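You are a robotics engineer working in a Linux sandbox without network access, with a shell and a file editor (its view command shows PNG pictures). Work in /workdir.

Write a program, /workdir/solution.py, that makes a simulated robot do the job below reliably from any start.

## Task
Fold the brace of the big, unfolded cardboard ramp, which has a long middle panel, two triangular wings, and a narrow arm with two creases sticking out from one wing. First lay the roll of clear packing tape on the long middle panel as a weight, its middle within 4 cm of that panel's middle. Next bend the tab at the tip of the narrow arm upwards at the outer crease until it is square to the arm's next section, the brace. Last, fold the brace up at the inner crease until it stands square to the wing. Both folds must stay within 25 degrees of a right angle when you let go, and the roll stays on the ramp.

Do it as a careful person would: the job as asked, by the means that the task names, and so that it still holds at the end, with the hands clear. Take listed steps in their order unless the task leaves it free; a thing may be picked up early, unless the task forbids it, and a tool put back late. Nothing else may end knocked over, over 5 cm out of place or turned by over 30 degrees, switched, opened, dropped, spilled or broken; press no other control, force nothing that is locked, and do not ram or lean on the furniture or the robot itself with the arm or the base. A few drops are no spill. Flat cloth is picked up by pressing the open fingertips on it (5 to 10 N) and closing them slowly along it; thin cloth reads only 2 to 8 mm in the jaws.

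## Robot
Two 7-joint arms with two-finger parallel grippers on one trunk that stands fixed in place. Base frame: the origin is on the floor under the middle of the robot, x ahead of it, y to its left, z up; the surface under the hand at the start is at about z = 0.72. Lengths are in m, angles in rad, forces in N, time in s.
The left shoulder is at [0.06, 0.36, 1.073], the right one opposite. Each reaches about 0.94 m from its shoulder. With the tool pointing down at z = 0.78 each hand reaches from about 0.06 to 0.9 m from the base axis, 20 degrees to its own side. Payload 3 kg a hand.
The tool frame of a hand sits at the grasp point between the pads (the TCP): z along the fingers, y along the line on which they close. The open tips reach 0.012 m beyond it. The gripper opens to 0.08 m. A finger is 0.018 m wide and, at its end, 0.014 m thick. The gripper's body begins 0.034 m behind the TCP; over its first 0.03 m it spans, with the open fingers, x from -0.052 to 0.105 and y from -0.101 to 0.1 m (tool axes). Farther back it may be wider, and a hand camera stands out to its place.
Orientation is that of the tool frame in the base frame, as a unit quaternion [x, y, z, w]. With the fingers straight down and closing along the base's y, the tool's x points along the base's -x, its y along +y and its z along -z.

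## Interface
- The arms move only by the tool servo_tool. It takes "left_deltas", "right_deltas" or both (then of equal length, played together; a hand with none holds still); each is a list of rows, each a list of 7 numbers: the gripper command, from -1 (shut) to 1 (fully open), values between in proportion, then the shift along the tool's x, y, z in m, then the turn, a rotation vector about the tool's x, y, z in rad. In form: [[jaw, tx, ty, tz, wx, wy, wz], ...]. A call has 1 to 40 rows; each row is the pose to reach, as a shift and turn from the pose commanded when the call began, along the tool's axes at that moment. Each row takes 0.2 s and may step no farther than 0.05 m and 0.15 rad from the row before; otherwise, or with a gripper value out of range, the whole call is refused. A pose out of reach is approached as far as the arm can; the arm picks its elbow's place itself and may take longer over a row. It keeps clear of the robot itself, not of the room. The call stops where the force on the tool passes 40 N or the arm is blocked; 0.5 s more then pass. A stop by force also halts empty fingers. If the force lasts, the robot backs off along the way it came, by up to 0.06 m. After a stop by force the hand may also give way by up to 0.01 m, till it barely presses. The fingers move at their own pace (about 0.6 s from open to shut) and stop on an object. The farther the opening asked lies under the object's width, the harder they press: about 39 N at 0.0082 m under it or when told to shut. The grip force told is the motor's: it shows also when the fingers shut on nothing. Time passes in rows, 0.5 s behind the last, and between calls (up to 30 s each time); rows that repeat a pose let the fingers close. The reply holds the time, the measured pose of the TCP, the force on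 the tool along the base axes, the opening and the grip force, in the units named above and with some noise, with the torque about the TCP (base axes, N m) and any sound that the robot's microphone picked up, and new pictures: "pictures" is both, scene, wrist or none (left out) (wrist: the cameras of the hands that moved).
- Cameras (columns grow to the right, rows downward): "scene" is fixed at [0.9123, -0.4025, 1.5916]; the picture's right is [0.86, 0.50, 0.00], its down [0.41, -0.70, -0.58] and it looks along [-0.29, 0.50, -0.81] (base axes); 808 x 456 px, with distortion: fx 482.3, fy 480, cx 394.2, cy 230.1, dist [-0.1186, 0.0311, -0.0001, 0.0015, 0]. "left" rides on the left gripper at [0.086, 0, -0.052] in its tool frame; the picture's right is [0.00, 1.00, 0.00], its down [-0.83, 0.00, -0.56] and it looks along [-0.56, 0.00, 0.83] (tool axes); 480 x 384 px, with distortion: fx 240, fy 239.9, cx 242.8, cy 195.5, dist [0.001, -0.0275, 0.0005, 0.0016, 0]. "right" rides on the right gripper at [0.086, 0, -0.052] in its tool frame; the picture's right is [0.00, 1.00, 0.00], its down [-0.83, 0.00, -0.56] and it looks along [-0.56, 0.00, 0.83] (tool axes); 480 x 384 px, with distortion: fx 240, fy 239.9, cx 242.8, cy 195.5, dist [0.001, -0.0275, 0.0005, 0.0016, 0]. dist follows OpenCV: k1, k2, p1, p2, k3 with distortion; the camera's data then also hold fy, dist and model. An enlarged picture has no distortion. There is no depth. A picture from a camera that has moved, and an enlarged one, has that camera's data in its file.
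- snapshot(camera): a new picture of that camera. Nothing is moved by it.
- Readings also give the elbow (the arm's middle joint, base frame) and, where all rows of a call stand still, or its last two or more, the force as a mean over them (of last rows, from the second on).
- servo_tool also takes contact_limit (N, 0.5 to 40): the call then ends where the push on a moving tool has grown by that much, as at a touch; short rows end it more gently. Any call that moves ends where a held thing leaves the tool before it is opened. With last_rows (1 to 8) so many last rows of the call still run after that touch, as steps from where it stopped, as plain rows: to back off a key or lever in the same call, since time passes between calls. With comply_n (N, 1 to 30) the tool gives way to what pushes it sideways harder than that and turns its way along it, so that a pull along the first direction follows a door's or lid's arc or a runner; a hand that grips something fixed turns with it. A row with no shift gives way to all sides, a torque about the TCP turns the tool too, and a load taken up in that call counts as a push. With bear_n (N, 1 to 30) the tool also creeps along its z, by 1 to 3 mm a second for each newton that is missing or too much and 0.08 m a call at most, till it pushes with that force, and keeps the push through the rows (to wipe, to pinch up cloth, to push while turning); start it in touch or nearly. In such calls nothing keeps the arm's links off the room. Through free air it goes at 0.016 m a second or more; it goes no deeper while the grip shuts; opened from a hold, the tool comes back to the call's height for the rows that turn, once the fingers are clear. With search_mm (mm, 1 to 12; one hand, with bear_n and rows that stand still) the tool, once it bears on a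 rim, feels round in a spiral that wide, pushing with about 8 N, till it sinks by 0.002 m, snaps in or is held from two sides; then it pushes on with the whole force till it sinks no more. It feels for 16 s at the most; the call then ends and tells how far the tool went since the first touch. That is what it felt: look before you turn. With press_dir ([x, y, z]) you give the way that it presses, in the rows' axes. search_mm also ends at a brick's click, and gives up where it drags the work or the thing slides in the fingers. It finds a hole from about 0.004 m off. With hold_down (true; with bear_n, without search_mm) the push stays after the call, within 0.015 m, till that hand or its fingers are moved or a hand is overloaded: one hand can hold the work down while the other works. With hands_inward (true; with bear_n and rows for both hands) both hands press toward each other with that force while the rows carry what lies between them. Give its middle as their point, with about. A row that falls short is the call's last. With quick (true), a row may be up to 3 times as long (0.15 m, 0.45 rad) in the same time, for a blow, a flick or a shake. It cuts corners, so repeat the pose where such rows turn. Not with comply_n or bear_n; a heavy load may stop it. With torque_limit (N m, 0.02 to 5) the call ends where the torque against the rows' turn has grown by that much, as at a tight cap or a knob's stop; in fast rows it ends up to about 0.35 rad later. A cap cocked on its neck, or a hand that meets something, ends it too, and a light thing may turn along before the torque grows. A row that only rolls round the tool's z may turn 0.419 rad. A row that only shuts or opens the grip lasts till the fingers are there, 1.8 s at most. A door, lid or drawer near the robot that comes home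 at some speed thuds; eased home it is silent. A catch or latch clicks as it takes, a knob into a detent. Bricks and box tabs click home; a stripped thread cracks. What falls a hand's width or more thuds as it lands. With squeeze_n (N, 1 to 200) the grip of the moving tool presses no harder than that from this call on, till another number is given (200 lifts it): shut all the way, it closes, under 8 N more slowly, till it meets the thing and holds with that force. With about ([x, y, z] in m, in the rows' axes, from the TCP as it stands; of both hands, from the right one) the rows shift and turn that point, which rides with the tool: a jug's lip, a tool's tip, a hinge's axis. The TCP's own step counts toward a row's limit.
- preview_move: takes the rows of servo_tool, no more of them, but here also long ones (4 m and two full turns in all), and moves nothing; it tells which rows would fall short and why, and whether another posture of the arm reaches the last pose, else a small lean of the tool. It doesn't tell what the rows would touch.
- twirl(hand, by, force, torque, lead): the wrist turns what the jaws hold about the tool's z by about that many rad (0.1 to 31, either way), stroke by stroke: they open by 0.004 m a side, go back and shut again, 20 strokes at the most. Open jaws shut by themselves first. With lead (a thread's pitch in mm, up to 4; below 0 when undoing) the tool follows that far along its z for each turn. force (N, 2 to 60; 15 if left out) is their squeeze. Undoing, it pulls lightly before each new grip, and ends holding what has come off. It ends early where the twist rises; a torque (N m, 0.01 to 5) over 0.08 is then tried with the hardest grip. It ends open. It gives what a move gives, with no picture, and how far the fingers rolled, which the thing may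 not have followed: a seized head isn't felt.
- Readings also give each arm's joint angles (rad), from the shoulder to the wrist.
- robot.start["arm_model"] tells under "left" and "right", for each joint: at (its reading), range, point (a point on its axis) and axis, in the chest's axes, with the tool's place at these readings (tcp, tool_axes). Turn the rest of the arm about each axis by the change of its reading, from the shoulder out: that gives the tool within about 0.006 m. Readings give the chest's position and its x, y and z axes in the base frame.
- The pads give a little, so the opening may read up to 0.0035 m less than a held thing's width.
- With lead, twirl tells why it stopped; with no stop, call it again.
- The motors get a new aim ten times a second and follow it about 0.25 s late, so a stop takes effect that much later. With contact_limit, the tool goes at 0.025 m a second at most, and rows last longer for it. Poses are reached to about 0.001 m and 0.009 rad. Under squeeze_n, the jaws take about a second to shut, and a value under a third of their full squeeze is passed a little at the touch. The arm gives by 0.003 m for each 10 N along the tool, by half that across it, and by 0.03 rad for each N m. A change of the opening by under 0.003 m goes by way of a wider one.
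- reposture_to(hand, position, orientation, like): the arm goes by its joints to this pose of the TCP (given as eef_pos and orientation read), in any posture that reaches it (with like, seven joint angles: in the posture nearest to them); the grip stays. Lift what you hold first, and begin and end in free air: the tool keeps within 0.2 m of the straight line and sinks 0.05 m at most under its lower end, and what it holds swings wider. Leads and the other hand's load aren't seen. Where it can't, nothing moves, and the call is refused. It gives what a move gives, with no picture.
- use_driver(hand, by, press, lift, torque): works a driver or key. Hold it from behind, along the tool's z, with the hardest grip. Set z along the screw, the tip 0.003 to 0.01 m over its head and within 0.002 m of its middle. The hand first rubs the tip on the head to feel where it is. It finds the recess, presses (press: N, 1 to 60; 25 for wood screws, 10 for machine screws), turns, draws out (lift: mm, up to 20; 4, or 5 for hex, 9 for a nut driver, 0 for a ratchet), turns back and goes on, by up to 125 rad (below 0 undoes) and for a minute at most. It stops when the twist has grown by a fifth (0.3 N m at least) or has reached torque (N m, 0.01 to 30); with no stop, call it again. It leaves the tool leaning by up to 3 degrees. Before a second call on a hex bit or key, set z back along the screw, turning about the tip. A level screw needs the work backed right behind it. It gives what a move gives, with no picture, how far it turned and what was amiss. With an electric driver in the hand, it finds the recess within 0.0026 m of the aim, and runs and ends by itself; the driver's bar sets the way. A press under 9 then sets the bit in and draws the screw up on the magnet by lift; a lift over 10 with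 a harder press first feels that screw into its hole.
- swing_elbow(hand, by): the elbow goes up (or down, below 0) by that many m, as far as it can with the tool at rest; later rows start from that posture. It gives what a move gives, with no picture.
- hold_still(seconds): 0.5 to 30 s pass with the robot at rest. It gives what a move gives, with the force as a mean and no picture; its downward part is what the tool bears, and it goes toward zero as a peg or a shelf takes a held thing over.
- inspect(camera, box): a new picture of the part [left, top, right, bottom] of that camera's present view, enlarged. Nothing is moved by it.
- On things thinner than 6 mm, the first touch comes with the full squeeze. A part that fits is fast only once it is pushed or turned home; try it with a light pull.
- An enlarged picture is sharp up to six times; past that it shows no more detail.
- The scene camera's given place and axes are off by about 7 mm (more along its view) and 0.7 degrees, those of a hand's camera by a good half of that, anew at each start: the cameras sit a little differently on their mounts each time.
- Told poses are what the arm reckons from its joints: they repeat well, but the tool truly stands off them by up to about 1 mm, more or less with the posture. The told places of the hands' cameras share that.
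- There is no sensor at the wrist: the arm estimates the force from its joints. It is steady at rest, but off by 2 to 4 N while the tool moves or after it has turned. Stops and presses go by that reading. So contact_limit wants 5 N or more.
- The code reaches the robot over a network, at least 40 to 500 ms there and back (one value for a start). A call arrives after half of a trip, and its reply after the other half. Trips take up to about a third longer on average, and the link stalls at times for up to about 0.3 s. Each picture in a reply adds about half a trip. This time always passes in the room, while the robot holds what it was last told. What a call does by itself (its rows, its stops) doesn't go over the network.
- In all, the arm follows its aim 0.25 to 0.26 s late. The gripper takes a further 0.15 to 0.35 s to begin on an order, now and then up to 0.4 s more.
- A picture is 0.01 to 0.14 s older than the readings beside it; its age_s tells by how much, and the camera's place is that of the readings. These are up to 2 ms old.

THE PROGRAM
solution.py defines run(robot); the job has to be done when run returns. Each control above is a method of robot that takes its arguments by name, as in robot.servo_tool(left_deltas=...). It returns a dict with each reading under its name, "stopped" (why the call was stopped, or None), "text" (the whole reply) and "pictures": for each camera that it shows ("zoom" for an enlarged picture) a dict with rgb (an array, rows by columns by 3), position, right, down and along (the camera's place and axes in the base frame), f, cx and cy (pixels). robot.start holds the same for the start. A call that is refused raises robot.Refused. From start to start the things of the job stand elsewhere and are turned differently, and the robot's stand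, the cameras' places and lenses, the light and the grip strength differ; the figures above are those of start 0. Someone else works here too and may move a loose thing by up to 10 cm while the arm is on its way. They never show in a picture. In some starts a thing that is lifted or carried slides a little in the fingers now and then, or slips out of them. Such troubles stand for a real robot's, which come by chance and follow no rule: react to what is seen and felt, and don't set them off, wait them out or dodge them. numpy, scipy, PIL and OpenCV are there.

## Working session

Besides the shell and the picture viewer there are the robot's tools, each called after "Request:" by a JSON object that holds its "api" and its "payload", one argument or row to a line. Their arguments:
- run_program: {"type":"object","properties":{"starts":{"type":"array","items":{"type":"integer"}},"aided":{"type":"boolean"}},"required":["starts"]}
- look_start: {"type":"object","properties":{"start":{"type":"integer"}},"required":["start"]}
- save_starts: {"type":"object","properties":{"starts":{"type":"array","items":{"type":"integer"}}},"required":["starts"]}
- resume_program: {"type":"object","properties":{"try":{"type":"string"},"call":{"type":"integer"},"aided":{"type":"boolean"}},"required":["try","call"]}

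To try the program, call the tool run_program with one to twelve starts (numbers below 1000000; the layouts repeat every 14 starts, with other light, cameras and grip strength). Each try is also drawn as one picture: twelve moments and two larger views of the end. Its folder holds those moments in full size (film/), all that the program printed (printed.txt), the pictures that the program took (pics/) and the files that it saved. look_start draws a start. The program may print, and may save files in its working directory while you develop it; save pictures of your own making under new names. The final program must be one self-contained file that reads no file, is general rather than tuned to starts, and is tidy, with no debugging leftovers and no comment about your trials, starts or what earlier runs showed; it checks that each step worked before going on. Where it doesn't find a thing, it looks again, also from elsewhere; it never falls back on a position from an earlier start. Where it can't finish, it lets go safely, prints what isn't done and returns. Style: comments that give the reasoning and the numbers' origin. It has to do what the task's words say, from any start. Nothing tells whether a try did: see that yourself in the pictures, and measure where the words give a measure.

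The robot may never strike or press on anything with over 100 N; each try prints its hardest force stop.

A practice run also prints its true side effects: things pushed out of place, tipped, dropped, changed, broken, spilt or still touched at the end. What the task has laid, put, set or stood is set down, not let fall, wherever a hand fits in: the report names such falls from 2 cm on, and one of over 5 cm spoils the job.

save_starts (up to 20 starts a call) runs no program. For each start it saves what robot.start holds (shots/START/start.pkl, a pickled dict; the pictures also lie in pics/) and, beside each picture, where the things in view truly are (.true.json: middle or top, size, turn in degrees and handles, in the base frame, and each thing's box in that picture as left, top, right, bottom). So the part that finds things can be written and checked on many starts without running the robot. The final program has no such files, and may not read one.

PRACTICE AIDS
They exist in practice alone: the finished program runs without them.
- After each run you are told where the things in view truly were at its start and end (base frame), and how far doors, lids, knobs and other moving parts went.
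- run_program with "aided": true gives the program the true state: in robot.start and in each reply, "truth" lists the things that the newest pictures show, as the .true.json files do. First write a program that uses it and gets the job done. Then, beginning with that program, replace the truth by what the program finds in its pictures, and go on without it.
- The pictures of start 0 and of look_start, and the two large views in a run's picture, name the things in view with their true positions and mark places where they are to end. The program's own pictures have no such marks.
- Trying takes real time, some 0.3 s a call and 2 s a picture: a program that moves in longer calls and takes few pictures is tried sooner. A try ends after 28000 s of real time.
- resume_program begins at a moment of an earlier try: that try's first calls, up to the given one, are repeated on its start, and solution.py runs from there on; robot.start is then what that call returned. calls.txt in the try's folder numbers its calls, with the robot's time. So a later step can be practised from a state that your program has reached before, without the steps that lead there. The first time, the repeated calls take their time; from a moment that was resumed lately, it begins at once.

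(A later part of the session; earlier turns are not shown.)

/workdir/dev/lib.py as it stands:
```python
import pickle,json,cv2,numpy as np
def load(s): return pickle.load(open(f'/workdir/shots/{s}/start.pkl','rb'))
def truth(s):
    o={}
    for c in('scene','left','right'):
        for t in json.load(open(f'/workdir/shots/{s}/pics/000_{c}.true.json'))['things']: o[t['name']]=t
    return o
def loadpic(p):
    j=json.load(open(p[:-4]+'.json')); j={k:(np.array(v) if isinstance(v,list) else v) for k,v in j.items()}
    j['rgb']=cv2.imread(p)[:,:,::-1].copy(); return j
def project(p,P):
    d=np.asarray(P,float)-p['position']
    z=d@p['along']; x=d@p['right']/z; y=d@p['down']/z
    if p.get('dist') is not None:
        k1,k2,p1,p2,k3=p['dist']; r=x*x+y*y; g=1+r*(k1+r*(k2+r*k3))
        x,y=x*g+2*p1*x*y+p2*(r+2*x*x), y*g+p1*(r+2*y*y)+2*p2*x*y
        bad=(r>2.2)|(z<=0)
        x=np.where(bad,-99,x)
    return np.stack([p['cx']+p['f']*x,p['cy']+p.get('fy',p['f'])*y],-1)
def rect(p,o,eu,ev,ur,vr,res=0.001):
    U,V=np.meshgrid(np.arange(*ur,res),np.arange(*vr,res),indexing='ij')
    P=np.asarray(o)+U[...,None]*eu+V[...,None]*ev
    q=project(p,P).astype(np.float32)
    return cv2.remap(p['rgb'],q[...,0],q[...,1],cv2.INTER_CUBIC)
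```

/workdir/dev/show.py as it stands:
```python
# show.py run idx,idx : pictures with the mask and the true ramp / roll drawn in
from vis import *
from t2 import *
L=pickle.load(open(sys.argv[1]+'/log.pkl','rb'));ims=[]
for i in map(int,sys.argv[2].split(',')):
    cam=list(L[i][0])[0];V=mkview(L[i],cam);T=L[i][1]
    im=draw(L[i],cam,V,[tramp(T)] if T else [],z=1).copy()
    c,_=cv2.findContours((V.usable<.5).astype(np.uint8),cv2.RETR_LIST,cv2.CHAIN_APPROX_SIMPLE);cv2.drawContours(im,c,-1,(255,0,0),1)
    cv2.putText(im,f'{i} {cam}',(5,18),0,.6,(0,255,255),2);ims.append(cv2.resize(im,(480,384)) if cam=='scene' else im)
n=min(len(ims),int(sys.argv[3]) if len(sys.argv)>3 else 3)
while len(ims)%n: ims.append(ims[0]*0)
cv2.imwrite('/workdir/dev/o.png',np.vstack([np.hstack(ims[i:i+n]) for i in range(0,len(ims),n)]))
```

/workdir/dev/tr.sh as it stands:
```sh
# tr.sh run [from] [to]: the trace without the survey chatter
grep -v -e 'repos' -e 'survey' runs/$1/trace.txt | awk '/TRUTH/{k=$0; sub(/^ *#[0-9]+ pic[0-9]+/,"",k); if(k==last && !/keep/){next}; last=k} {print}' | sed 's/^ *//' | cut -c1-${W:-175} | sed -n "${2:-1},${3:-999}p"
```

```bash
cd /workdir/dev; cat p1_head.py p3_move.py
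```

```text
"""Weigh the cardboard ramp down with the tape roll, then fold its tab and its brace square.

The ramp is a chain of hinged plates: middle panel - wing - brace - tab. It lies loose and slides
under a very light push, so the folds are not pushed. A hand pinches the tip of the tab and carries
it round the crease that is to bend, which turns that crease and leaves the others alone. Every
step is measured with a hand camera before and after, and done again if it is off.

Lengths are in m; angles are in degrees, except those of the joints.
"""
from dataclasses import astuple, dataclass, replace
from itertools import product, starmap

import cv2
import numpy as np
from scipy.optimize import least_squares
from scipy.spatial.transform import Rotation

UP = np.array([0.0, 0.0, 1.0])
TABLE_Z = 0.72                    # from the robot's description
RAMP_Z = TABLE_Z + 0.018          # on a 12 mm cutting board, two layers of 3 mm card

# The ramp's shape, measured on pictures of it. Its own axes start at the middle of the long panel:
# u runs along that panel towards the wings' points, v across it, away from the narrow arm.
FLAT_PLATES = (                   # (top below RAMP_Z, corners as (u, v))
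    (0.000, [(-0.212, -0.051), (0.213, -0.051), (0.213, 0.051), (-0.198, 0.051)]),      # middle panel
    (0.003, [(-0.193, 0.051), (0.211, 0.051), (-0.146, 0.199)]),                        # plain wing
    (0.003, [(-0.206, -0.051), (-0.206, -0.208), (0.214, -0.051)]),                     # wing with the arm
    (0.000, [(-0.209, -0.051), (-0.209, -0.170), (-0.113, -0.170), (-0.113, -0.051)]),  # the arm's root
)
ARM_U, ARM_HALF_WIDTH = -0.161, 0.048
INNER_CREASE_V = -0.170
BRACE_LENGTH, TAB_LENGTH = 0.097, 0.107

# A standard roll of 48 mm packing tape on a 3 inch core.
ROLL_HEIGHT, ROLL_INNER, ROLL_OUTER = 0.048, 0.038, 0.0525
ROLL_WALL = (ROLL_INNER + ROLL_OUTER) / 2
ROLL_RIM = 0.040                  # where the core's dark edge meets the bright tape


class Unfinished(Exception):
    """The job cannot go on; the message says why."""


def heading(angle):
    """Level unit vector at this angle from the base's x."""
    return np.array([np.cos(np.radians(angle)), np.sin(np.radians(angle)), 0.0])


def bearing(vector):
    return np.degrees(np.arctan2(vector[1], vector[0]))


def wrapped(angle):
    return (angle + 180.0) % 360.0 - 180.0


@dataclass(frozen=True)
class Ramp:
    """Where the ramp lies and how far its two creases are bent (0 is flat)."""
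    x: float
    y: float
    yaw: float
    brace: float = 0.0
    tab: float = 0.0

    @property
    def u(self):
        return heading(self.yaw)

    @property
    def v(self):
        return heading(self.yaw + 90)

    def at(self, u, v, z=RAMP_Z):
        return np.array([self.x, self.y, z]) + u * self.u + v * self.v

    def local(self, point):
        offset = point - self.at(0, 0)
        return offset @ self.u, offset @ self.v

    def outward(self, slope):
        """Direction along a section of the arm that has risen by this angle."""
        return -self.v * np.cos(np.radians(slope)) + UP * np.sin(np.radians(slope))

    def arm_line(self):
        """The middles of the inner crease, of the outer crease and of the tab's tip."""
        inner = self.at(ARM_U, INNER_CREASE_V)
        outer = inner + BRACE_LENGTH * self.outward(self.brace)
        return inner, outer, outer + TAB_LENGTH * self.outward(self.brace + self.tab)

    def flat_plates(self):
        return [np.array([self.at(u, v, RAMP_Z - drop) for u, v in corners])
                for drop, corners in FLAT_PLATES]

    def arm_plates(self):
        inner, outer, tip = self.arm_line()
        side = ARM_HALF_WIDTH * self.u
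        return [np.array([a - side, b - side, b + side, a + side])
                for a, b in ((inner, outer), (outer, tip))]

    def plates(self):
        return self.flat_plates() + self.arm_plates()



# ---------------------------------------------------------------------------------------- moving

CLEAR_Z = 1.03                    # free air: the tab's tip stands no higher than 0.88
OPEN, AJAR, SHUT = 1.0, 0.2, -1.0     # AJAR is 48 mm: wide enough for 15 mm of error, and fits the roll's hole
SPINS = (-110, 200)               # the range of the wrist's last joint, less 9 degrees at each end
TOUCH = 7.0                       # N; the force reading is off by up to 4 N while the tool moves


def in_steps(poses, step):
    """Poses along straight lines through the given ones, the first left out, at most step m and
    0.12 rad apart (a row may turn 0.15)."""
    path = []
    for (position, axes), (next_position, next_axes) in zip(poses, poses[1:]):
        shift, turn = next_position - position, Rotation.from_matrix(next_axes @ axes.T).as_rotvec()
        count = int(max(np.linalg.norm(shift) / step, np.linalg.norm(turn) / 0.12)) + 1
        share = np.arange(1, count + 1)[:, None] / count
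        path += zip(position + share * shift, Rotation.from_rotvec(share * turn).as_matrix() @ axes)
    return path


class Hand:
    """One arm with its gripper and camera. A pose is (place of the TCP, matrix of the tool's axes)."""

    def __init__(self, robot, name):
        self.robot, self.name = robot, name
        self.side = 1 if name == "left" else -1
        self.reply = robot.start
        self.jaw = OPEN
        self.mount = np.zeros(6)
        shoulder = robot.start["arm_model"][name]["point"][0]
        self.shoulder = robot.start["chest position"] + shoulder @ np.array(robot.start["chest axes"])

    @property
    def pose(self):
        return tool_pose(self.reply, self.name)

    @property
    def width(self):
        return self.reply[self.name + "_width"]

    def pointing_down(self, position, spin, lean=0.0):
        """Tool axes. Spin 0 has the camera on the shoulder's side and 180 has it on the far side.
        A lean turns the tool about the jaws' line, camera side up."""
        yaw = bearing(position - self.shoulder) - self.side * spin
        return Rotation.from_euler("ZY", [yaw, 180 + lean], degrees=True).as_matrix()

    def spin_of(self, position, axes):
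        spin = self.side * (bearing(position - self.shoulder) - bearing(-axes[:, 0]))
        return np.clip(np.mean(SPINS) + wrapped(spin - np.mean(SPINS)), *SPINS)

    def spare_reach(self, position, axes):
        """By the arm model, the wrist joints meet 0.207 behind the TCP and 0.088 off the tool's axis,
        and can be 0.719 from the shoulder at most."""
        flange = position - 0.207 * axes[:, 2] - self.shoulder
        return 0.719 - np.hypot(flange @ axes[:, 2], np.linalg.norm(np.cross(flange, axes[:, 2])) - 0.088)

    def above(self, place):
        """The point in free air over this place, or the nearest one that is in easy reach."""
        distance = np.clip(np.linalg.norm((place - self.shoulder)[:2]), 0.35, 0.76)
        return np.append((self.shoulder + distance * heading(bearing(place - self.shoulder)))[:2], CLEAR_Z)

    def swing(self, place, spin):
        """Through free air to above this place, fingers down. It goes by the joints, which also brings
        the elbow back up: the hinted posture is the arm model's with the elbow on top, roughly."""
        position = self.above(place)
        stretch = np.linalg.norm((position - self.shoulder)[:2]) - 0.55
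        azimuth = np.radians(bearing(position - self.shoulder))
        self.reply = self.robot.reposture_to(
            hand=self.name, position=position.tolist(),
            orientation=Rotation.from_matrix(self.pointing_down(position, spin)).as_quat().tolist(),
            like=[-self.side * azimuth, 3.5 * stretch, 0, 2.1 - 4 * stretch, 0, 1.1, -np.radians(spin)])
        if self.reply["stopped"]:
            raise Unfinished(f"the {self.name} arm was stopped in free air: {self.reply['stopped']}")

    def park(self):
        """Waits in front of its own shoulder, out of the other arm's way."""
        place = self.shoulder + (0.38, 0.08 * self.side, 0)
        if np.linalg.norm((self.pose[0] - place)[:2]) > 0.02:
            self.swing(place, 0)

    def follow(self, poses, step=0.03, **options):
        """Goes through the poses in straight lines, step m a row. True if it reached the last one."""
        path = in_steps([self.pose, *poses], step)
        for first in range(0, len(path), 40):
            (position, axes), part = self.pose, path[first:first + 40]
            rows = [[self.jaw, *((place - position) @ axes), *Rotation.from_matrix(axes.T @ turned).as_rotvec()]
                    for place, turned in part]
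            self.reply = self.robot.servo_tool(**{self.name + "_deltas": np.array(rows).tolist()}, **options)
            if self.reply["stopped"] or np.linalg.norm(self.pose[0] - part[-1][0]) > 0.008:
                return False
        return True

    def shift(self, offset, **options):
        position, axes = self.pose
        return self.follow([(position + offset, axes)], **options)

    def rise(self):
        """Straight up into free air, where the fingers turn to point down again."""
        position, axes = self.pose
        halfway, high = position + (CLEAR_Z - position[2]) / 2 * UP, self.above(position)
        self.follow([(halfway, axes), (high, self.pointing_down(high, self.spin_of(high, axes)))])

    def grip(self, jaw):
        """Opens or shuts the fingers, and gives the opening that they come to."""
        self.jaw = jaw
        self.reply = self.robot.servo_tool(**{self.name + "_deltas": [[jaw, 0, 0, 0, 0, 0, 0]] * 4})
        return self.width

    def look(self):
        return View({**self.reply, **self.robot.snapshot(camera=self.name)}, self.name, self.mount)

    def look_at(self, target, spin):
        """A picture from above. The camera looks across the fingers, so 8 cm short of the target
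        puts it in the picture's middle, clear of them."""
        self.swing(target + 0.08 * self.pointing_down(target, spin)[:, 0], spin)
        if self.jaw != OPEN:
            self.grip(OPEN)
        return self.look()


# ---------------------------------------------------------------------------------------- planning

# The carried roll's top: its bottom is 2.7 cm clear of the ramp, yet if it slips it falls under 5 cm.
CARRY_Z = TABLE_Z + 0.045 + ROLL_HEIGHT
# Where to set the roll down, as (u, v): the panel's middle, else a stop on the wing for the other hand.
RESTS = ((0.0, 0.0), (-0.05, -0.085), (-0.08, -0.11))
# (lean, cant) of the tool: upright, or tipped so as to reach farther or to keep away from the tab.
TILTS = ((0, 0), (10, 0), (18, 0), (-10, 0), (-18, 0), (0, 15), (0, 23), (0, 30))
BODY = np.array([(-0.052, -0.101, -0.3), (0.105, 0.101, -0.034)])     # the gripper's box, from its description


@dataclass(frozen=True)
class Grip:
    """A hold on the roll's wall from above, one finger in the hole: the whole roll is too wide for
    the jaws. The wall lies to one side (1 or -1) of the roll's middle along the jaws' line. A cant
    tips the wrist outward over that wall; the jaws then tip the roll too, and level it on the way."""
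    hand: Hand
    spin: float
    wall: int
    lean: float
    cant: float

    def pose(self, top, level=False):
        # As deep as leaves the gripper's body (33 mm to each side of the jaws' line, 101 mm along it)
        # 6 mm over the roll and 15 mm over what the roll stands on.
        lean, cant = np.radians([abs(self.lean), self.cant])
        depth = min(0.034 * np.cos(lean) - 0.033 * np.sin(lean) - 0.006,
                    0.034 * np.cos(cant) - 0.101 * np.sin(cant) + ROLL_HEIGHT - 0.015, 0.024)
        axes = self.hand.pointing_down(top, self.spin, self.lean)
        tipped = axes @ Rotation.from_rotvec([0 if level else self.wall * cant, 0, 0]).as_matrix()
        return top + self.wall * ROLL_WALL * axes[:, 1] - depth * UP, tipped

    def route(self, ramp, top, rest):
        """The poses of a carry: gripped, lifted (and drawn away from the raised arm, if the roll stood
        beside it), over the rest, set down."""
        u, v = ramp.local(top)
        lifted = ramp.at(max(u, 0) if v < INNER_CREASE_V else u, v, CARRY_Z)
        return [self.pose(top), self.pose(lifted), self.pose(ramp.at(*rest, CARRY_Z), level=True),
                self.pose(ramp.at(*rest, RAMP_Z + ROLL_HEIGHT), level=True)]


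def clearance(pose, points):
    """Least distance from the points to the gripper's body."""
    local = (points - pose[0]) @ pose[1]
    return np.linalg.norm(local - np.clip(local, *BODY), axis=1).min()


def choose_carry(hands, ramp, top, failed):
    """The safest grip and rest that bring the roll nearer to the panel's middle, or None. Places on
    the wall where a grip has failed (bearings from the roll's middle) are used last."""
    arm = rim_points(ramp.arm_plates(), 8)
    corners = np.array(list(product(BODY[:, 0], BODY[:, 1], BODY[1:, 2])))
    rests = [rest for rest in RESTS if np.hypot(*rest) < np.hypot(*ramp.local(top)) - 0.015]
    options = []
    for hand, spin, wall, tilt, rest in product(hands, range(*SPINS, 10), (-1, 1), TILTS, rests):
        grip = Grip(hand, spin, wall, *tilt)
        poses = grip.route(ramp, top, rest)
        reach = min(hand.spare_reach(*pose) for pose in poses)
        if reach < 0.005:
            continue
        room = min(clearance(pose, arm) for pose in poses[:1] + in_steps(poses, 0.05))
        if room < 0.001:
            continue
        # Things of unknown height stand beyond the roll, so the gripper should overhang the roll
        # as little as it can on the side away from the ramp.
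        position, axes = poses[0]
        away = heading(bearing(top - ramp.at(0, 0)))
        overhang = ((position + corners @ axes.T - top) @ away).max() if np.hypot(*ramp.local(top)) > 0.2 else 0
        retries = sum(abs(wrapped(bearing(position - top) - side)) < 45 for side in failed)
        # In m of room: more than 3 cm of it, or 2 of reach, adds nothing; a tilt makes the hold less firm.
        merit = (min(room, 0.03) + min(reach, 0.02) - 0.4 * overhang - 0.1 * retries - 0.1 * np.hypot(*rest)
                 - 0.0006 * abs(grip.lean) - 0.0012 * grip.cant - 0.00001 * abs(spin))
        options.append((merit, grip, rest))
        DEBUG[grip,rest]=(room,reach,overhang)
    return max(options, key=lambda option: option[0])[1:] if options else None


def pinch_pose(ramp, swivel, out=0.0):
    """The jaws across the tab, 17 mm in from its tip (or that much farther out), camera towards the
    robot. The grip is 10 mm off the middle, away from the roll, and swivels in the tab's plane."""
    slope = ramp.brace + ramp.tab
    along, across = ramp.outward(slope), ramp.outward(slope + 90)
    z = -along * np.cos(np.radians(swivel)) + ramp.u * np.sin(np.radians(swivel))
    return ramp.arm_line()[2] + (out - 0.017) * along - 0.01 * ramp.u, np.column_stack([np.cross(across, z), across, z])
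```

```bash
cd /workdir/dev; cat p4_job.py p5_dev.py
```

```text
# ---------------------------------------------------------------------------------------- the job

ROLL_TOLERANCE = 0.02             # half of what the task allows, to leave room for measuring error
FOLD_TOLERANCE = 12.0             # likewise
# With both folds square the tab is level, and the gripper that holds it is 20 cm tall there and would
# touch the ramp. So the two folds add up to this at most.
STEEPEST = 174.0


class Job:
    """Measures everything, does the first step that is not done, and measures again."""

    def __init__(self, robot):
        self.robot = robot
        self.left, self.right = Hand(robot, "left"), Hand(robot, "right")
        self.hand = self.left
        self.ramp = self.roll = None
        self.failed_grips = []
        self.to_do = ["the roll on the middle panel", "the tab's fold", "the brace's fold"]

    def use(self, hand):
        """Only one hand works over the ramp at a time."""
        (self.right if hand is self.left else self.left).park()
        self.hand = hand

    def scene(self):
        return View(self.robot.snapshot(camera="scene"), "scene")

    def sweep(self):
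        """Pictures of the whole table, for when a thing is not where it was expected."""
        views = []
        for hand in (self.left, self.right):
            self.use(hand)
            views += [hand.look_at(hand.shoulder + 0.65 * heading(-hand.side * angle), 0) for angle in (-5, 30)]
        return views + [self.scene()]

    def survey_ramp(self):
        """Measures the ramp from two opposite sides, which also corrects this hand's camera. If the
        pictures do not agree, it finds the ramp anew and looks from other sides."""
        for spin in (0, 20, -40, -70):
            if self.ramp is not None:
                views = [self.hand.look_at(self.ramp.arm_line()[0], spin + half) for half in (0, 180)]
                ramp = measure_ramp(views, self.ramp)
                print('   survey',self.hand.name,ramp and np.array(astuple(ramp)),np.round(DEBUG['agree'],2).tolist(),(views[0].mount*1e3).round(1))
                if ramp is not None:
                    self.ramp, self.hand.mount = ramp, views[0].mount
                    return views
            self.ramp = find_ramp(self.sweep())
        raise Unfinished("the ramp could not be measured")

    def survey_roll(self, views):
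        """Takes a close look at the likeliest places in these pictures, then in new ones."""
        for spin in (0, 45, -45):
            for place in find_roll(views):
                self.roll = measure_roll(self.hand.look_at(place, spin), place)
                print('   roll',place,self.roll,DEBUG.get('roll'))
                if self.roll is not None:
                    return
            views = self.sweep()
        raise Unfinished("the roll was not found")

    def move_roll(self):
        """Carries the roll to the panel's middle, or to where the other hand can take it on."""
        carry = choose_carry((self.left, self.right), self.ramp, self.roll, self.failed_grips)
        if carry is None:
            raise Unfinished("no hand can take the roll where it lies")
        grip, rest = carry
        print('   grip',grip.hand.name,grip.spin,grip.wall,grip.lean,grip.cant,rest,np.round(DEBUG[grip,rest],3))
        hand = grip.hand
        self.use(hand)
        hand.swing(grip.pose(self.roll)[0], grip.spin)
        if self.take_roll(grip):
            self.failed_grips.clear()
            _, lifted, over, laid = grip.route(self.ramp, self.roll, rest)
            if hand.follow([lifted], step=0.01) and hand.width > 0.01:
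                self.robot.probe(hand)
                hand.follow([over], step=0.02)
                self.robot.probe(hand)
            # Wherever the roll has come to, it is let go only once it stands on something. A touch
            # that comes too high is tried again, as it may have been an error of the force reading.
            for _ in range(2):
                height = hand.pose[0][2] - laid[0][2]
                if hand.width > 0.01 and height > 0.005:
                    hand.shift((TABLE_Z - RAMP_Z - height - 0.005) * UP, step=0.0025, contact_limit=TOUCH)
            if hand.width < 0.01:
                print("The roll slipped out of the fingers.")
        hand.grip(AJAR)
        hand.rise()

    def take_roll(self, grip):
        """Shuts the jaws on the roll's wall, after a last look from just above it. True if they hold it."""
        hand, hover = grip.hand, 0.07 * UP
        hand.jaw = AJAR
        top = measure_roll(hand.look(), self.roll) if hand.follow([grip.pose(self.roll + hover)]) else None
        print('   hover',top,DEBUG.get('roll'))
        if top is None or np.linalg.norm((top - self.roll)[:2]) > 0.015:
            print("The roll is not where it was; looking again.")
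            return False
        self.roll = top
        hand.follow([grip.pose(top + hover), grip.pose(top)], step=0.005, contact_limit=TOUCH)
        # The wall is 15 mm thick. The tape's loose end may stop a finger, or be pinched along with it.
        if np.linalg.norm(hand.pose[0] - grip.pose(top)[0]) < 0.008 and 0.01 < hand.grip(SHUT) < 0.027:
            return True
        print("The fingers did not get round the roll's wall; trying another place on it.")
        self.failed_grips.append(bearing(grip.pose(top)[0] - top))
        return False

    def ramp_is_still(self):
        """False if the ramp has been moved since it was measured."""
        view = self.hand.look()
        print('   still',outline_agreement(view, self.ramp, within=12))
        return min(outline_agreement(view, self.ramp, within=12)) > 0.5

    def fold(self, hand, swivel, brace, tab):
        """Pinches the tab's tip and leads it along the arc that brings the creases to these angles."""
        ramp = self.ramp
        self.use(hand)
        ready = pinch_pose(ramp, swivel, 0.12)
        hand.swing(ready[0], hand.spin_of(*ready))
        hand.jaw = AJAR
        if (hand.follow([ready, pinch_pose(ramp, swivel, 0.05)]) and self.ramp_is_still()
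                and hand.follow([pinch_pose(ramp, swivel)], step=0.005, contact_limit=TOUCH)
                and 0.001 < hand.grip(SHUT) < 0.006):           # the card is 3 mm thick
            arc = [replace(ramp, brace=b, tab=t) for b, t in np.linspace((ramp.brace, ramp.tab), (brace, tab), 25)]
            hand.follow([pinch_pose(stage, swivel) for stage in arc[1:]])
        else:
            print("The fingers did not get hold of the tab; looking again.")
        # The fingers leave along the tab, till they are well past its tip.
        hand.grip(AJAR)
        hand.shift(0.06 * np.cross(ramp.u, hand.pose[1][:, 1]), step=0.015)
        hand.rise()

    def next_step(self):
        """Does the first step that the last survey shows undone. False if all are done."""
        ramp = self.ramp
        offset = np.hypot(*ramp.local(self.roll))
        done = {"the roll on the middle panel": offset < ROLL_TOLERANCE,
                "the tab's fold": abs(ramp.tab - 90) < FOLD_TOLERANCE,
                "the brace's fold": abs(ramp.brace - 90) < FOLD_TOLERANCE}
        self.to_do = [step for step, is_done in done.items() if not is_done]
        print(f"Roll {100 * offset:.1f} cm from the panel's middle, "
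              f"tab at {ramp.tab:.0f}, brace at {ramp.brace:.0f} degrees.")
        roll_laid, tab_square, brace_square = done.values()
        # The tab points at the right hand until it is upright, and at the left hand after that. The
        # swivels keep each wrist away from its joints' limits all along the arc.
        if not roll_laid:
            self.move_roll()
        elif not tab_square and ramp.brace < 35:
            self.fold(self.right, -5, ramp.brace, 90)
        elif not (tab_square and brace_square):
            self.fold(self.left, -20, STEEPEST / 2, STEEPEST / 2)
        return bool(self.to_do)

    def work(self):
        self.ramp = find_ramp([View(self.robot.start, camera) for camera in ("scene", "left", "right")])
        self.use(self.left)
        self.survey_ramp()
        self.use(self.right)
        for _ in range(16):           # four steps do it when nothing slips or is moved
            self.survey_roll(self.survey_ramp() + [self.scene()])
            if not self.next_step():
                return
        raise Unfinished("too many tries")


def run(robot):
    job = Job(robot)
    try:
        job.work()
        print("Done.")
    except (Unfinished, robot.Refused) as reason:
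        print(f"Not done: {', '.join(job.to_do)}; {reason}.")
    job.hand.park()


DEBUG={}
import pickle
np.set_printoptions(precision=4,suppress=True,linewidth=200,legacy='1.25')
class Spy:
    def __init__(s,robot):
        s.robot=robot;s.start=robot.start;s.Refused=robot.Refused;s.T={};s.now={};s.log=[];s.n=0;s.note('start',{},robot.start)
    def note(s,name,kw,r):
        tr=r.get('truth')
        if tr:
            if isinstance(tr,dict): tr=tr.get('things',tr)
            for t in tr: s.T[t['name']]=t
        s.now={**getattr(s,'now',{}),**{k:v for k,v in r.items() if k not in('pictures','truth')}}
        if r.get('pictures'): s.log.append((r['pictures'],dict(s.T),s.now))
        h=kw.get('hand') or ('left' if 'left_deltas' in kw else 'right' if 'right_deltas' in kw else None)
        if h: print(f"      #{s.n} {name[:5]} {h} t{r['clock']:.0f}",r[h+'_eef_pos'],np.round(r[h+'_joint angles'],1),'w',r[h+'_width'],'F',r[h+'_ft_force'],r['stopped'] or '')
        elif tr and 'cardboard ramp' in s.T:
            T=s.T;print(f"      #{s.n} pic{len(s.log)-1} TRUTH",T['cardboard ramp']['centre'],T['cardboard ramp']['yaw']+90,'br',T['ramp brace']['now'],'tab',T['brace tab']['now'],'wing',T.get('braced ramp side',{}).get('now'),'roll',T['packing tape roll']['centre'],T['packing tape roll']['tilt'],'tail',T.get('loose tape end',{}).get('now'))
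        s.n+=1
        return r
    def probe(s,hand):
        if not s.T: return
        s.snapshot(camera=hand.name);t=s.T['packing tape roll'];p,R=hand.pose
        print('   PROBE',(np.array(t['centre'])-p)@R*1e3,'tilt',t['tilt'],'bottom',t['foot_top_z'][0],'w',hand.width)
    def __getattr__(s,name):
        f=getattr(s.robot,name)
        return lambda **kw:s.note(name,kw,f(**kw))
real_run=run
def run(robot):
    import sys,builtins
    f=open('trace.txt','w');bp=builtins.print
    def pr(*a):
        bp(*a,file=f,flush=True)
        if not str(a[0]).startswith('   '): bp(*a)
    globals()['print']=pr
    spy=Spy(robot)
    try: real_run(spy)
    finally: pickle.dump(spy.log,open('log.pkl','wb'))
```

```bash
cd /workdir; grep -H -E "PROBE|   grip |slipped" runs/00[789]_*/trace.txt | sed 's/runs\///; s/\/trace.txt//' | cut -c1-140
```

```text
007_start8:   grip right 145 25 1 (0.0, 0.0) (np.float64(0.06879517347889284), np.float64(0.01607643740455411))
008_start1:   grip left 145 0 -1 (0.0, 0.0) (0.0477071481371286, 0.07449998353481779)
008_start1:   grip left 130 0 -1 (0.0, 0.0) (0.04060921459568736, 0.08463065712597129)
008_start10:   grip right -20 0 -1 (0.0, 0.0) (0.06165397588686396, 0.020705495648194905)
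008_start10:   grip right 175 10 -1 (0.0, 0.0) (0.10346368518372029, 0.032783873855293466)
008_start10:   grip right -20 0 -1 (0.0, 0.0) (0.060054341875917, 0.02080475219612432)
008_start10:   grip right 175 10 -1 (0.0, 0.0) (0.10461657426820764, 0.03280674503375003)
008_start10:   grip right -20 0 -1 (0.0, 0.0) (0.06156692977953797, 0.02082960346062146)
008_start10:   grip right 175 10 -1 (0.0, 0.0) (0.1044053037828285, 0.03268203901323308)
008_start10:   grip right -20 0 -1 (0.0, 0.0) (0.06101145368344839, 0.02087680078901344)
008_start10:   grip right 175 10 -1 (0.0, 0.0) (0.10491952683122038, 0.03279063933934623)
008_start10:   grip right -20 0 -1 (0.0, 0.0) (0.06256170128880205, 0.02094632153721354)
008_start10:   grip right 175 10 -1 (0.0, 0.0) (0.10566324966439827, 0.032742020163117)
008_start10:   grip right -20 0 -1 (0.0, 0.0) (0.06185074187805563, 0.020852607236745313)
008_start10:   grip right 175 10 -1 (0.0, 0.0) (0.10574769005232426, 0.0327561529732584)
008_start10:   grip right -20 0 -1 (0.0, 0.0) (0.061794799701113, 0.02086246987634388)
008_start10:   grip right 175 10 -1 (0.0, 0.0) (0.1056302958844742, 0.032797321982136696)
008_start10:   grip right -20 0 -1 (0.0, 0.0) (0.06117724949637253, 0.020961555787071817)
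008_start10:   grip right 175 10 -1 (0.0, 0.0) (0.10430813679484258, 0.032796623356962984)
008_start12:   grip right 130 0 1 (-0.05, -0.085) (0.03888735946968486, 0.016688323144103734)
008_start12:   grip right 190 10 -1 (-0.05, -0.085) (0.061220811378113145, 0.020186745018502816)
008_start12:   grip right 130 0 1 (-0.05, -0.085) (0.0397102296319008, 0.015351572113028289)
008_start12:   grip right 190 10 -1 (-0.05, -0.085) (0.06199609056992124, 0.018956703780523387)
008_start12:   grip right 160 10 1 (-0.05, -0.085) (0.0420059865958249, 0.023429647775833562)
008_start12:   grip right 130 25 1 (-0.05, -0.085) (0.04617568573915103, 0.00753541743241215)
008_start12:   grip right 145 25 1 (-0.05, -0.085) (0.030908786761096887, 0.005272341306171824)
008_start7:   grip right 145 10 1 (0.0, 0.0) (0.039230451131275025, 0.020903454058330717)
008_start7:   grip right 145 10 1 (0.0, 0.0) (0.03902459665292574, 0.020861791612008185)
008_start7:   grip right 145 10 1 (0.0, 0.0) (0.03940440978172204, 0.020649345915693118)
008_start7:   grip right 145 10 1 (0.0, 0.0) (0.03972154365669501, 0.020997586009781966)
008_start7:   grip right 145 10 1 (0.0, 0.0) (0.04002624273214632, 0.020819766352107583)
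008_start7:   grip right 145 10 1 (0.0, 0.0) (0.040275805960607494, 0.02078472214002458)
008_start7:   grip right 145 10 1 (0.0, 0.0) (0.04019590335302827, 0.02090323263701288)
008_start7:   grip right 145 10 1 (0.0, 0.0) (0.04062167879491679, 0.020726920874299504)
008_start7:   grip right 145 10 1 (0.0, 0.0) (0.04272674805769557, 0.02075059845251781)
008_start7:   grip right 145 10 1 (0.0, 0.0) (0.04372690502503816, 0.020695666969687165)
008_start7:   grip right 145 10 1 (0.0, 0.0) (0.0448227671760004, 0.020657360248703238)
008_start7:   grip right 145 10 1 (0.0, 0.0) (0.0462353499881164, 0.020961200647997114)
008_start7:   grip right 145 10 1 (0.0, 0.0) (0.046404085480269794, 0.020846934613898305)
008_start7:   grip right 145 10 1 (0.0, 0.0) (0.04724257933944023, 0.020896238156097424)
008_start7:   grip right 145 10 1 (0.0, 0.0) (0.048331646441209464, 0.020910020522235562)
008_start7:   grip right 145 10 1 (0.0, 0.0) (0.048843645901903654, 0.02084366593336462)
008_start9:   grip right 145 10 1 (0.0, 0.0) (0.04733252971211043, 0.02412991667742126)
008_start9:   grip right 145 10 1 (0.0, 0.0) (0.04764720547742703, 0.024161279204735986)
008_start9:   grip right 145 10 1 (0.0, 0.0) (0.048291810959220145, 0.024154127618217447)
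008_start9:   grip right 145 10 1 (0.0, 0.0) (0.04862767987715757, 0.024221537649883995)
009_start0:   grip right 190 -1 10 0 (-0.05, -0.085) [0.038 0.024 0.07 ]
009_start0:   PROBE [ 0.6333 44.713   2.5708] tilt 1 bottom 0.763 w 0.0141
009_start0:   PROBE [-0.3801 45.1134  2.3832] tilt 0 bottom 0.765 w 0.0141
009_start0:   grip left 0 -1 0 0 (0.0, 0.0) [0.037 0.084 0.   ]
009_start0:   PROBE [-0.193  45.0176  3.2458] tilt 1 bottom 0.76 w 0.0139
009_start0:   PROBE [-0.2247 44.8378  3.0198] tilt 1 bottom 0.762 w 0.0139
009_start1:   grip left 140 -1 0 0 (0.0, 0.0) [0.05  0.078 0.057]
009_start1:   PROBE [-0.4529 45.702   1.0874] tilt 1 bottom 0.763 w 0.0139
009_start1:   PROBE [ 0.1014 44.0413  0.3387] tilt 1 bottom 0.765 w 0.0139
009_start12:   grip right 190 -1 10 0 (-0.05, -0.085) [0.061 0.021 0.064]
009_start12:   PROBE [ 0.8059 44.1129 -0.1   ] tilt 0 bottom 0.765 w 0.0143
009_start12:   PROBE [ 0.4908 44.071   0.563 ] tilt 0 bottom 0.767 w 0.0143
009_start12:   grip left 0 -1 0 0 (0.0, 0.0) [0.035 0.086 0.   ]
009_start12:   grip left 0 1 0 0 (0.0, 0.0) [0.08  0.085 0.   ]
009_start12:   PROBE [ -0.2175 -44.2775  30.1322] tilt 2 bottom 0.735 w 0.0144
009_start12:   PROBE [  0.041  -45.2578  29.7105] tilt 2 bottom 0.735 w 0.0143
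009_start12:   grip left 0 -1 0 0 (0.0, 0.0) [0.042 0.072 0.   ]
009_start12:   grip left 0 1 0 0 (0.0, 0.0) [0.08  0.072 0.   ]
009_start12:   PROBE [  1.3132 -44.247   27.4761] tilt 2 bottom 0.735 w 0.015
009_start12:   PROBE [  0.0928 -44.9393  26.2799] tilt 2 bottom 0.738 w 0.0148
009_start4:   grip right 0 1 -18 0 (-0.05, -0.085) [0.029 0.019 0.059]
009_start4:   PROBE [  1.7186 -43.9483   7.0967] tilt 0 bottom 0.766 w 0.0143
009_start4:   PROBE [  1.7863 -44.095    6.6096] tilt 1 bottom 0.765 w 0.0143
009_start4:   grip left 0 -1 0 0 (0.0, 0.0) [0.039 0.074 0.   ]
009_start4:   PROBE [-0.4558 44.5915  2.2516] tilt 1 bottom 0.76 w 0.0151
009_start4:   PROBE [-0.5113 44.5995  2.5258] tilt 1 bottom 0.762 w 0.0151
009_start7:   grip right 180 -1 0 0 (-0.05, -0.085) [0.068 0.053 0.06 ]
009_start7:   PROBE [-1.1061 43.8695 34.2781] tilt 0 bottom 0.729 w 0.0136
009_start7:   PROBE [ 19.368  112.7652  42.8055] tilt 4 bottom 0.719 w 0.0
009_start7:The roll slipped out of the fingers.
009_start7:   grip right -10 1 0 0 (-0.05, -0.085) [0.028 0.04  0.059]
009_start7:   grip right -70 1 -18 0 (-0.05, -0.085) [0.036 0.023 0.059]
009_start7:   PROBE [  3.0263 -45.2982   7.9451] tilt 4 bottom 0.761 w 0.0156
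009_start7:   PROBE [  2.6937 -45.1491   7.9655] tilt 1 bottom 0.763 w 0.0156
009_start7:   grip left 0 -1 0 0 (0.0, 0.0) [0.041 0.121 0.   ]
009_start7:   PROBE [ 0.1064 45.1007  3.5613] tilt 2 bottom 0.759 w 0.014
009_start7:   PROBE [ 0.506  44.78    3.7351] tilt 1 bottom 0.761 w 0.014
```

```bash
cd /workdir/dev; cat p2_vis.py
```

```text
# ---------------------------------------------------------------------------------------- seeing

class View:
    """One picture, freed of lens distortion, and the maps that the finders read from it."""

    def __init__(self, reply, camera, mount=np.zeros(6)):
        picture = reply["pictures"][camera]
        self.told_position = np.array(picture["position"])
        self.told_axes = np.array([picture["right"], picture["down"], picture["along"]])
        self.remount(mount)
        self.focal = np.array([picture["f"], picture.get("fy", picture["f"])])
        self.centre = np.array([picture["cx"], picture["cy"]])
        lens = np.array([[self.focal[0], 0, self.centre[0]], [0, self.focal[1], self.centre[1]], [0, 0, 1]])
        distortion = np.array(picture.get("dist", np.zeros(5)), float)
        rgb = cv2.undistort(picture["rgb"].astype(np.float32), lens, distortion)
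        self.shape = rgb.shape[:2]
        self.usable = (cv2.undistort(np.ones(self.shape, np.float32), lens, distortion) > 0.99).astype(np.float32)
        if camera != "scene":
            self.usable *= 1 - self.silhouette(finger_hulls(reply, camera))
        # Brightness as a logarithm, so that an edge is as strong in shade as in sun.
        self.light = cv2.GaussianBlur(np.log(rgb.mean(axis=2) + 10), (0, 0), 0.7)
        # Red over blue tells card from the grey table and the white board in any light: card lies
        # 0.14 or more above them. They also give the camera's colour cast, as the picture's low end.
        rgb = cv2.GaussianBlur(rgb, (0, 0), 0.8)
        warmth = (rgb[..., 0] - rgb[..., 2]) / (rgb[..., 0] + rgb[..., 2] + 10)
        neutral = np.percentile(warmth[self.usable > 0], 20)
        self.card = np.clip((warmth - neutral - 0.04) / 0.14, 0, 1).astype(np.float32)

    def remount(self, mount):
        """Corrects the camera's told place by a shift and a rotation vector in its own axes."""
        self.mount = mount
        self.position = self.told_position + mount[:3] @ self.told_axes
        self.axes = Rotation.from_rotvec(mount[3:]).as_matrix() @ self.told_axes

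    def project(self, points):
        ray = (np.asarray(points) - self.position) @ self.axes.T
        return self.centre + self.focal * ray[..., :2] / np.maximum(ray[..., 2:], 0.005)

    def silhouette(self, convex_shapes):
        mask = np.zeros(self.shape, np.uint8)
        for shape in convex_shapes:
            corners = np.round(np.clip(self.project(shape), -4000, 4000) * 8).astype(np.int32)
            cv2.fillConvexPoly(mask, cv2.convexHull(corners), 1, shift=3)
        return mask.astype(np.float32)


def read(image, pixels):
    """The image's values at a two-dimensional array of pixels; 0 outside it."""
    return cv2.remap(image, pixels.astype(np.float32), None, cv2.INTER_LINEAR)


def tool_pose(reply, hand):
    return np.array(reply[hand + "_eef_pos"]), Rotation.from_quat(reply[hand + "_orientation"]).as_matrix()


def finger_hulls(reply, hand):
    """The hand's own fingers, which hide part of its picture: 18 x 14 mm at the tip and flaring out
    towards the gripper's body, with 5 mm all round for the error of the camera's mount."""
    position, axes = tool_pose(reply, hand)
    gap = reply[hand + "_width"] / 2
    sections = ((0.017, 0.019), (-0.015, 0.030), (-0.040, 0.040))      # (z, outer face from the pad)
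    return [position + np.array([(x, side * (gap + y), z) for z, outer in sections
                                 for x in (-0.014, 0.014) for y in (-0.005, outer)]) @ axes.T
            for side in (-1, 1)]


def level_grid(low, high, cell, z):
    """Points of a level map, rows along x and columns along y."""
    x, y = np.meshgrid(np.arange(low[0], high[0], cell), np.arange(low[1], high[1], cell), indexing="ij")
    return np.dstack([x, y, np.full_like(x, z)])


WORKSPACE = (0.25, -0.75), (1.25, 0.75)        # all of the table that the arms can reach, and some more


def edge_search(view, image, pixels, normals, span):
    """Looks up to span px along each normal for the steepest fall of the image. Gives how far off
    it lies, the fall over 3 px there, and whether the place is in view at all."""
    steps = np.arange(-span - 1.5, span + 1.75, 0.5)
    lines = pixels[:, None] + normals[:, None] * steps[:, None]
    values, usable = read(image, lines), read(view.usable, lines) > 0.99
    fall = (values[:, :-6] - values[:, 6:]) * (usable[:, :-6] & usable[:, 6:])
    steps = steps[3:-3]
    best = np.argmax(fall * (1 - 0.3 * np.abs(steps) / span), axis=1)      # of equals, the nearer one
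    near = np.maximum(fall, 0) ** 2 * (np.abs(steps - steps[best, None]) <= 1.5)
    offset = (near * steps).sum(axis=1) / (near.sum(axis=1) + 1e-9)
    middle = len(steps) // 2 + 3
    return offset, fall[np.arange(len(best)), best], usable[:, middle - 3] & usable[:, middle + 3]


def find_ramp(views):
    """Slides the ramp's flat outline over a map of card colour, at every turn. Good to a centimetre
    or two. The narrow arm is left out, since its bend is not known yet."""
    cell, half = 0.008, 38
    grid = level_grid(*WORKSPACE, cell, RAMP_Z)
    pixels = [view.project(grid) for view in views]
    seen = sum(read(view.usable, at) for view, at in zip(views, pixels))
    card = sum(read((2 * view.card - 1) * view.usable, at) for view, at in zip(views, pixels))
    card = np.pad(card / np.maximum(seen, 1), half)
    best_score, best = 0.0, None
    for yaw in range(-180, 180, 3):
        inside = np.zeros((2 * half + 1, 2 * half + 1), np.uint8)
        for plate in Ramp(0, 0, yaw).flat_plates():
            cv2.fillConvexPoly(inside, np.round((plate[:, 1::-1] / cell + half) * 8).astype(np.int32), 1, shift=3)
        around = cv2.dilate(inside, np.ones((9, 9), np.uint8)) - inside
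        template = (inside / inside.sum() - around / around.sum()).astype(np.float32) / 2
        _, score, _, (column, row) = cv2.minMaxLoc(cv2.matchTemplate(card, template, cv2.TM_CCORR))
        if score > best_score:
            best_score, best = score, Ramp(*grid[row, column, :2], yaw)
    DEBUG['ramp']=best_score
    return best if best_score > 0.55 else None        # 1 is a perfect match


def guess_folds(views, ramp):
    """Tries all pairs of fold angles for the one whose raised plates best cover the card that is
    seen beyond the flat part's outline."""
    evidence = [(2 * view.card - 1) * view.usable * (1 - view.silhouette(ramp.flat_plates())) for view in views]

    def covered(trial):
        plates = trial.arm_plates()
        return sum(np.vdot(view.silhouette(plates), card) for view, card in zip(views, evidence))

    return max((replace(ramp, brace=brace, tab=tab) for brace in range(0, 126, 5) for tab in range(0, 136, 5)),
               key=covered)


def rim_points(plates, per_edge=16):
    """Points spread along all the plates' edges, plate by plate."""
    share = (np.arange(per_edge)[:, None] + 0.5) / per_edge
    return np.concatenate([a + share * (b - a) for plate in plates for a, b in zip(plate, np.roll(plate, -1, 0))])


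def match_outline(view, ramp, span, per_edge=16):
    """Pairs the points of the model's outline with card edges in the picture."""
    plates = ramp.plates()
    pixels = view.project(rim_points(plates, per_edge))
    normals = []
    for plate in plates:
        corners = view.project(plate)
        for a, b in zip(corners, np.roll(corners, -1, 0)):
            normal = np.array([b[1] - a[1], a[0] - b[0]]) / (np.linalg.norm(b - a) + 1e-9)
            normals += [normal if normal @ (a - corners.mean(axis=0)) > 0 else -normal] * per_edge
    normals = np.array(normals)
    offset, fall, in_view = edge_search(view, view.card, pixels, normals, span)
    # An edge that has more of the ramp behind it shows no change of colour.
    behind = read(view.silhouette(plates), pixels[:, None] + normals[:, None] * np.array([[2.5], [5.0]]))
    on_outline = in_view & (behind.max(axis=1) < 0.5)
    return pixels + offset[:, None] * normals, normals, on_outline, on_outline & (fall > 0.25), offset


def outline_agreement(view, ramp, within=3.0):
    """Shares of the flat part's outline and of the arm's outline that the picture confirms."""
    _, _, on_outline, found, offset = match_outline(view, ramp, within + 2)
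    confirmed = found & (np.abs(offset) < within)
    arm = np.arange(len(found)) >= len(rim_points(ramp.flat_plates()))
    return [confirmed[part].sum() / max(on_outline[part].sum(), 16) for part in (~arm, arm)]


def fit_ramp(views, ramp, spans, whole):
    """Draws the model's outline onto the card's edges, searching less widely each round. The fit is
    of the flat part alone, or of the whole: both folds too, and the mount of the one camera that
    took the pictures, whose error shows as a disagreement between pictures from opposite sides."""
    # A step this long costs as much as a 1 px misfit; the mount's are about its stated errors.
    scale = np.array([0.01, 0.01, 3, 5, 5] + [0.003] * 3 + [0.005] * 3) * (np.arange(11) < (11 if whole else 3))
    used = len(rim_points(ramp.plates() if whole else ramp.flat_plates()))
    state = np.append(astuple(ramp), views[0].mount)

    def adopt(state):
        for view in views:
            view.remount(state[5:])
        return Ramp(*state[:5])

    def misfit(step):
        points = rim_points(adopt(state + step * scale).plates())
        return np.concatenate([((view.project(points) - targets) * normals).sum(axis=1)[:used][found[:used]]
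                               for view, (targets, normals, _, found, _) in zip(views, matches)] + [step])

    for span in spans:
        matches = [match_outline(view, ramp, span) for view in views]
        state = state + scale * least_squares(misfit, np.zeros(11), loss="cauchy", f_scale=span / 4, max_nfev=12).x
        ramp = adopt(state)
    return ramp


def measure_ramp(views, guess):
    """The ramp's place and both folds, or None if they do not fit every picture."""
    flat = fit_ramp(views, guess, spans=(24, 14, 8), whole=False)
    ramp = fit_ramp(views, guess_folds(views, flat), spans=(10, 8, 6, 4, 3), whole=True)
    DEBUG['agree']=[outline_agreement(view, ramp) for view in views]
    return ramp if all(min(outline_agreement(view, ramp)) > 0.6 for view in views) else None


CIRCLE = np.array([heading(angle) for angle in range(0, 360, 5)])


def rim_votes(view, grid, cell):
    """For each point of a level map, how well the picture shows the roll's top centred there:
    brightness that rises outward all round the hole (1 at best), plus a little for its outer edge."""
    pixels = view.project(grid)
    usable = cv2.erode((read(view.usable, pixels) > 0.99).astype(np.float32), np.ones((5, 5), np.uint8))
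    light = cv2.GaussianBlur(read(view.light, pixels), (0, 0), 0.8)
    dx, dy = (gradient * usable for gradient in np.gradient(light))
    length = np.hypot(dx, dy) + 0.01                  # keeps the grain of a plain surface from counting
    dx, dy = dx / length, dy / length
    reach = int(ROLL_OUTER / cell) + 3
    x, y = np.mgrid[-reach:reach + 1, -reach:reach + 1] * cell
    radius = np.hypot(x, y) + 1e-9
    x, y = x / radius, y / radius

    def around(ring_radius, terms):
        ring = np.exp(-0.5 * ((radius - ring_radius) / cell) ** 2)
        return sum(cv2.filter2D(image, -1, (weight * ring / ring.sum()).astype(np.float32)) for image, weight in terms)

    hole = around(ROLL_RIM, [(dx, x), (dy, y)])
    outer = around(ROLL_OUTER, [(dx * dx - dy * dy, x * x - y * y), (2 * dx * dy, 2 * x * y)])
    return hole + 0.5 * outer


def find_roll(views, low=WORKSPACE[0], high=WORKSPACE[1], count=3):
    """The likeliest places for the middle of the roll's top, on the table or on the ramp."""
    cell, places = 0.002, []
    for floor in (TABLE_Z, RAMP_Z):
        grid = level_grid(low, high, cell, floor + ROLL_HEIGHT)
        each = [np.maximum(rim_votes(view, grid, cell), 0) ** 2 for view in views]
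        # The cameras' mounts are each off by a few mm, so a vote also counts 12 mm around.
        votes = sum(cv2.dilate(one, np.ones((13, 13), np.uint8)) + 0.2 * one for one in each)
        for _ in range(count):
            _, score, _, (column, row) = cv2.minMaxLoc(votes)
            places.append((score, grid[row, column]))
            cv2.circle(votes, (column, row), int(ROLL_OUTER / cell), 0, -1)
    DEBUG['places']=sorted(places, key=lambda place: -place[0])
    chosen = []
    for score, place in sorted(places, key=lambda place: -place[0]):
        if score > 0.1 and all(np.linalg.norm(place - other) > ROLL_OUTER for other in chosen):
            chosen.append(place)
    return chosen[:count]


def fit_roll(view, top):
    """Refines the middle of the roll's top from the rim of its hole, whose size gives the distance.
    The rim may be tilted. None if the picture does not show such a rim there."""
    scale = np.array([0.005, 0.005, 0.005, 0.05, 0.05])       # a step this long costs as much as a 1 px misfit
    state = np.append(top, [0, 0])
    per_metre = view.focal[0] / np.linalg.norm(top - view.position)

    def rim(state):
        return view.project(state[:3] + Rotation.from_rotvec([*state[3:], 0]).apply(ROLL_RIM * CIRCLE))

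    def misfit(step):
        return np.append(((rim(state + step * scale) - targets) * inward).sum(axis=1)[found], step)

    for reach in (0.006, 0.005, 0.004, 0.003, 0.002):
        pixels = rim(state)
        inward = (np.roll(pixels, -1, 0) - np.roll(pixels, 1, 0))[:, ::-1] * (1, -1)
        inward /= np.linalg.norm(inward, axis=1, keepdims=True) + 1e-9
        inward *= np.sign(((view.project(state[:3]) - pixels) * inward).sum(axis=1, keepdims=True))
        offset, fall, in_view = edge_search(view, view.light, pixels, inward, max(2, round(reach * per_metre)))
        targets, found = pixels + offset[:, None] * inward, in_view & (fall > 0.05)
        result = least_squares(misfit, np.zeros(5), loss="cauchy", max_nfev=15)
        state = state + result.x * scale
    confirmed = (np.abs(result.fun[:-5]) < max(1.0, 0.001 * per_metre)).sum()
    DEBUG['roll']=(confirmed,in_view.sum(),state[3:])
    return state[:3] if confirmed > 0.7 * max(in_view.sum(), len(CIRCLE) / 4) else None


def measure_roll(view, guess):
    """The middle of the roll's top from a close picture, sought within 12 cm of the guess, since
    someone may have moved it by 10. None if it is not there."""
    for place in find_roll([view], guess[:2] - 0.12 - ROLL_OUTER, guess[:2] + 0.12 + ROLL_OUTER):
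        top = fit_roll(view, place)
        if top is not None:
            return top
    return None
```

```bash
cd /workdir/dev; python3 show.py ../runs/009_start12 8,14,20,21; cat t4.py; cat tr.sh
```

```text
from vis import *
from lib import load,truth
import time
for s in range(14):
    d=load(s);T=truth(s);rb=type('R',(),dict(start=d));H=[Hand(rb,'left'),Hand(rb,'right')]
    c=T['cardboard ramp']['centre'];ramp=Ramp(c[0],c[1],7,16.8,24);top=top0=np.array(T['packing tape roll']['centre'])+[0,0,.024]
    t0=time.time();out=[]
    while True:
        g,rest=choose_carry(H,ramp,top,[])
        out.append((g.hand.name[0],g.spin,g.wall,g.lean,g.cant,RESTS.index(rest),np.round(DEBUG[g,rest],3).tolist(),'tail',round(wrapped(bearing(g.pose(top)[0]-top)-T['packing tape roll']['yaw']-169))))
        top=ramp.at(*rest,RAMP_Z+.048)
        if rest==RESTS[0]:break
    print(s,out,'%.1f'%(time.time()-t0))
    if s in(1,8,12,4):
        o=[]
        for a in range(0,360,30):
            r=choose_carry(H,ramp,top0+.06*heading(a),[])
            o.append(None if r is None else f"{r[0].hand.name[0]}{r[0].spin}/{r[0].lean}/{r[0].cant}:{DEBUG[r][0]*1e3:.0f},{DEBUG[r][2]*1e3:.0f}")
        print('    ',*o)
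# tr.sh run [from] [to]: the trace without the survey chatter
grep -v -e 'repos' -e 'survey' runs/$1/trace.txt | awk '/TRUTH/{k=$0; sub(/^ *#[0-9]+ pic[0-9]+/,"",k); if(k==last && !/keep/){next}; last=k} {print}' | sed 's/^ *//' | cut -c1-${W:-175} | sed -n "${2:-1},${3:-999}p"
```

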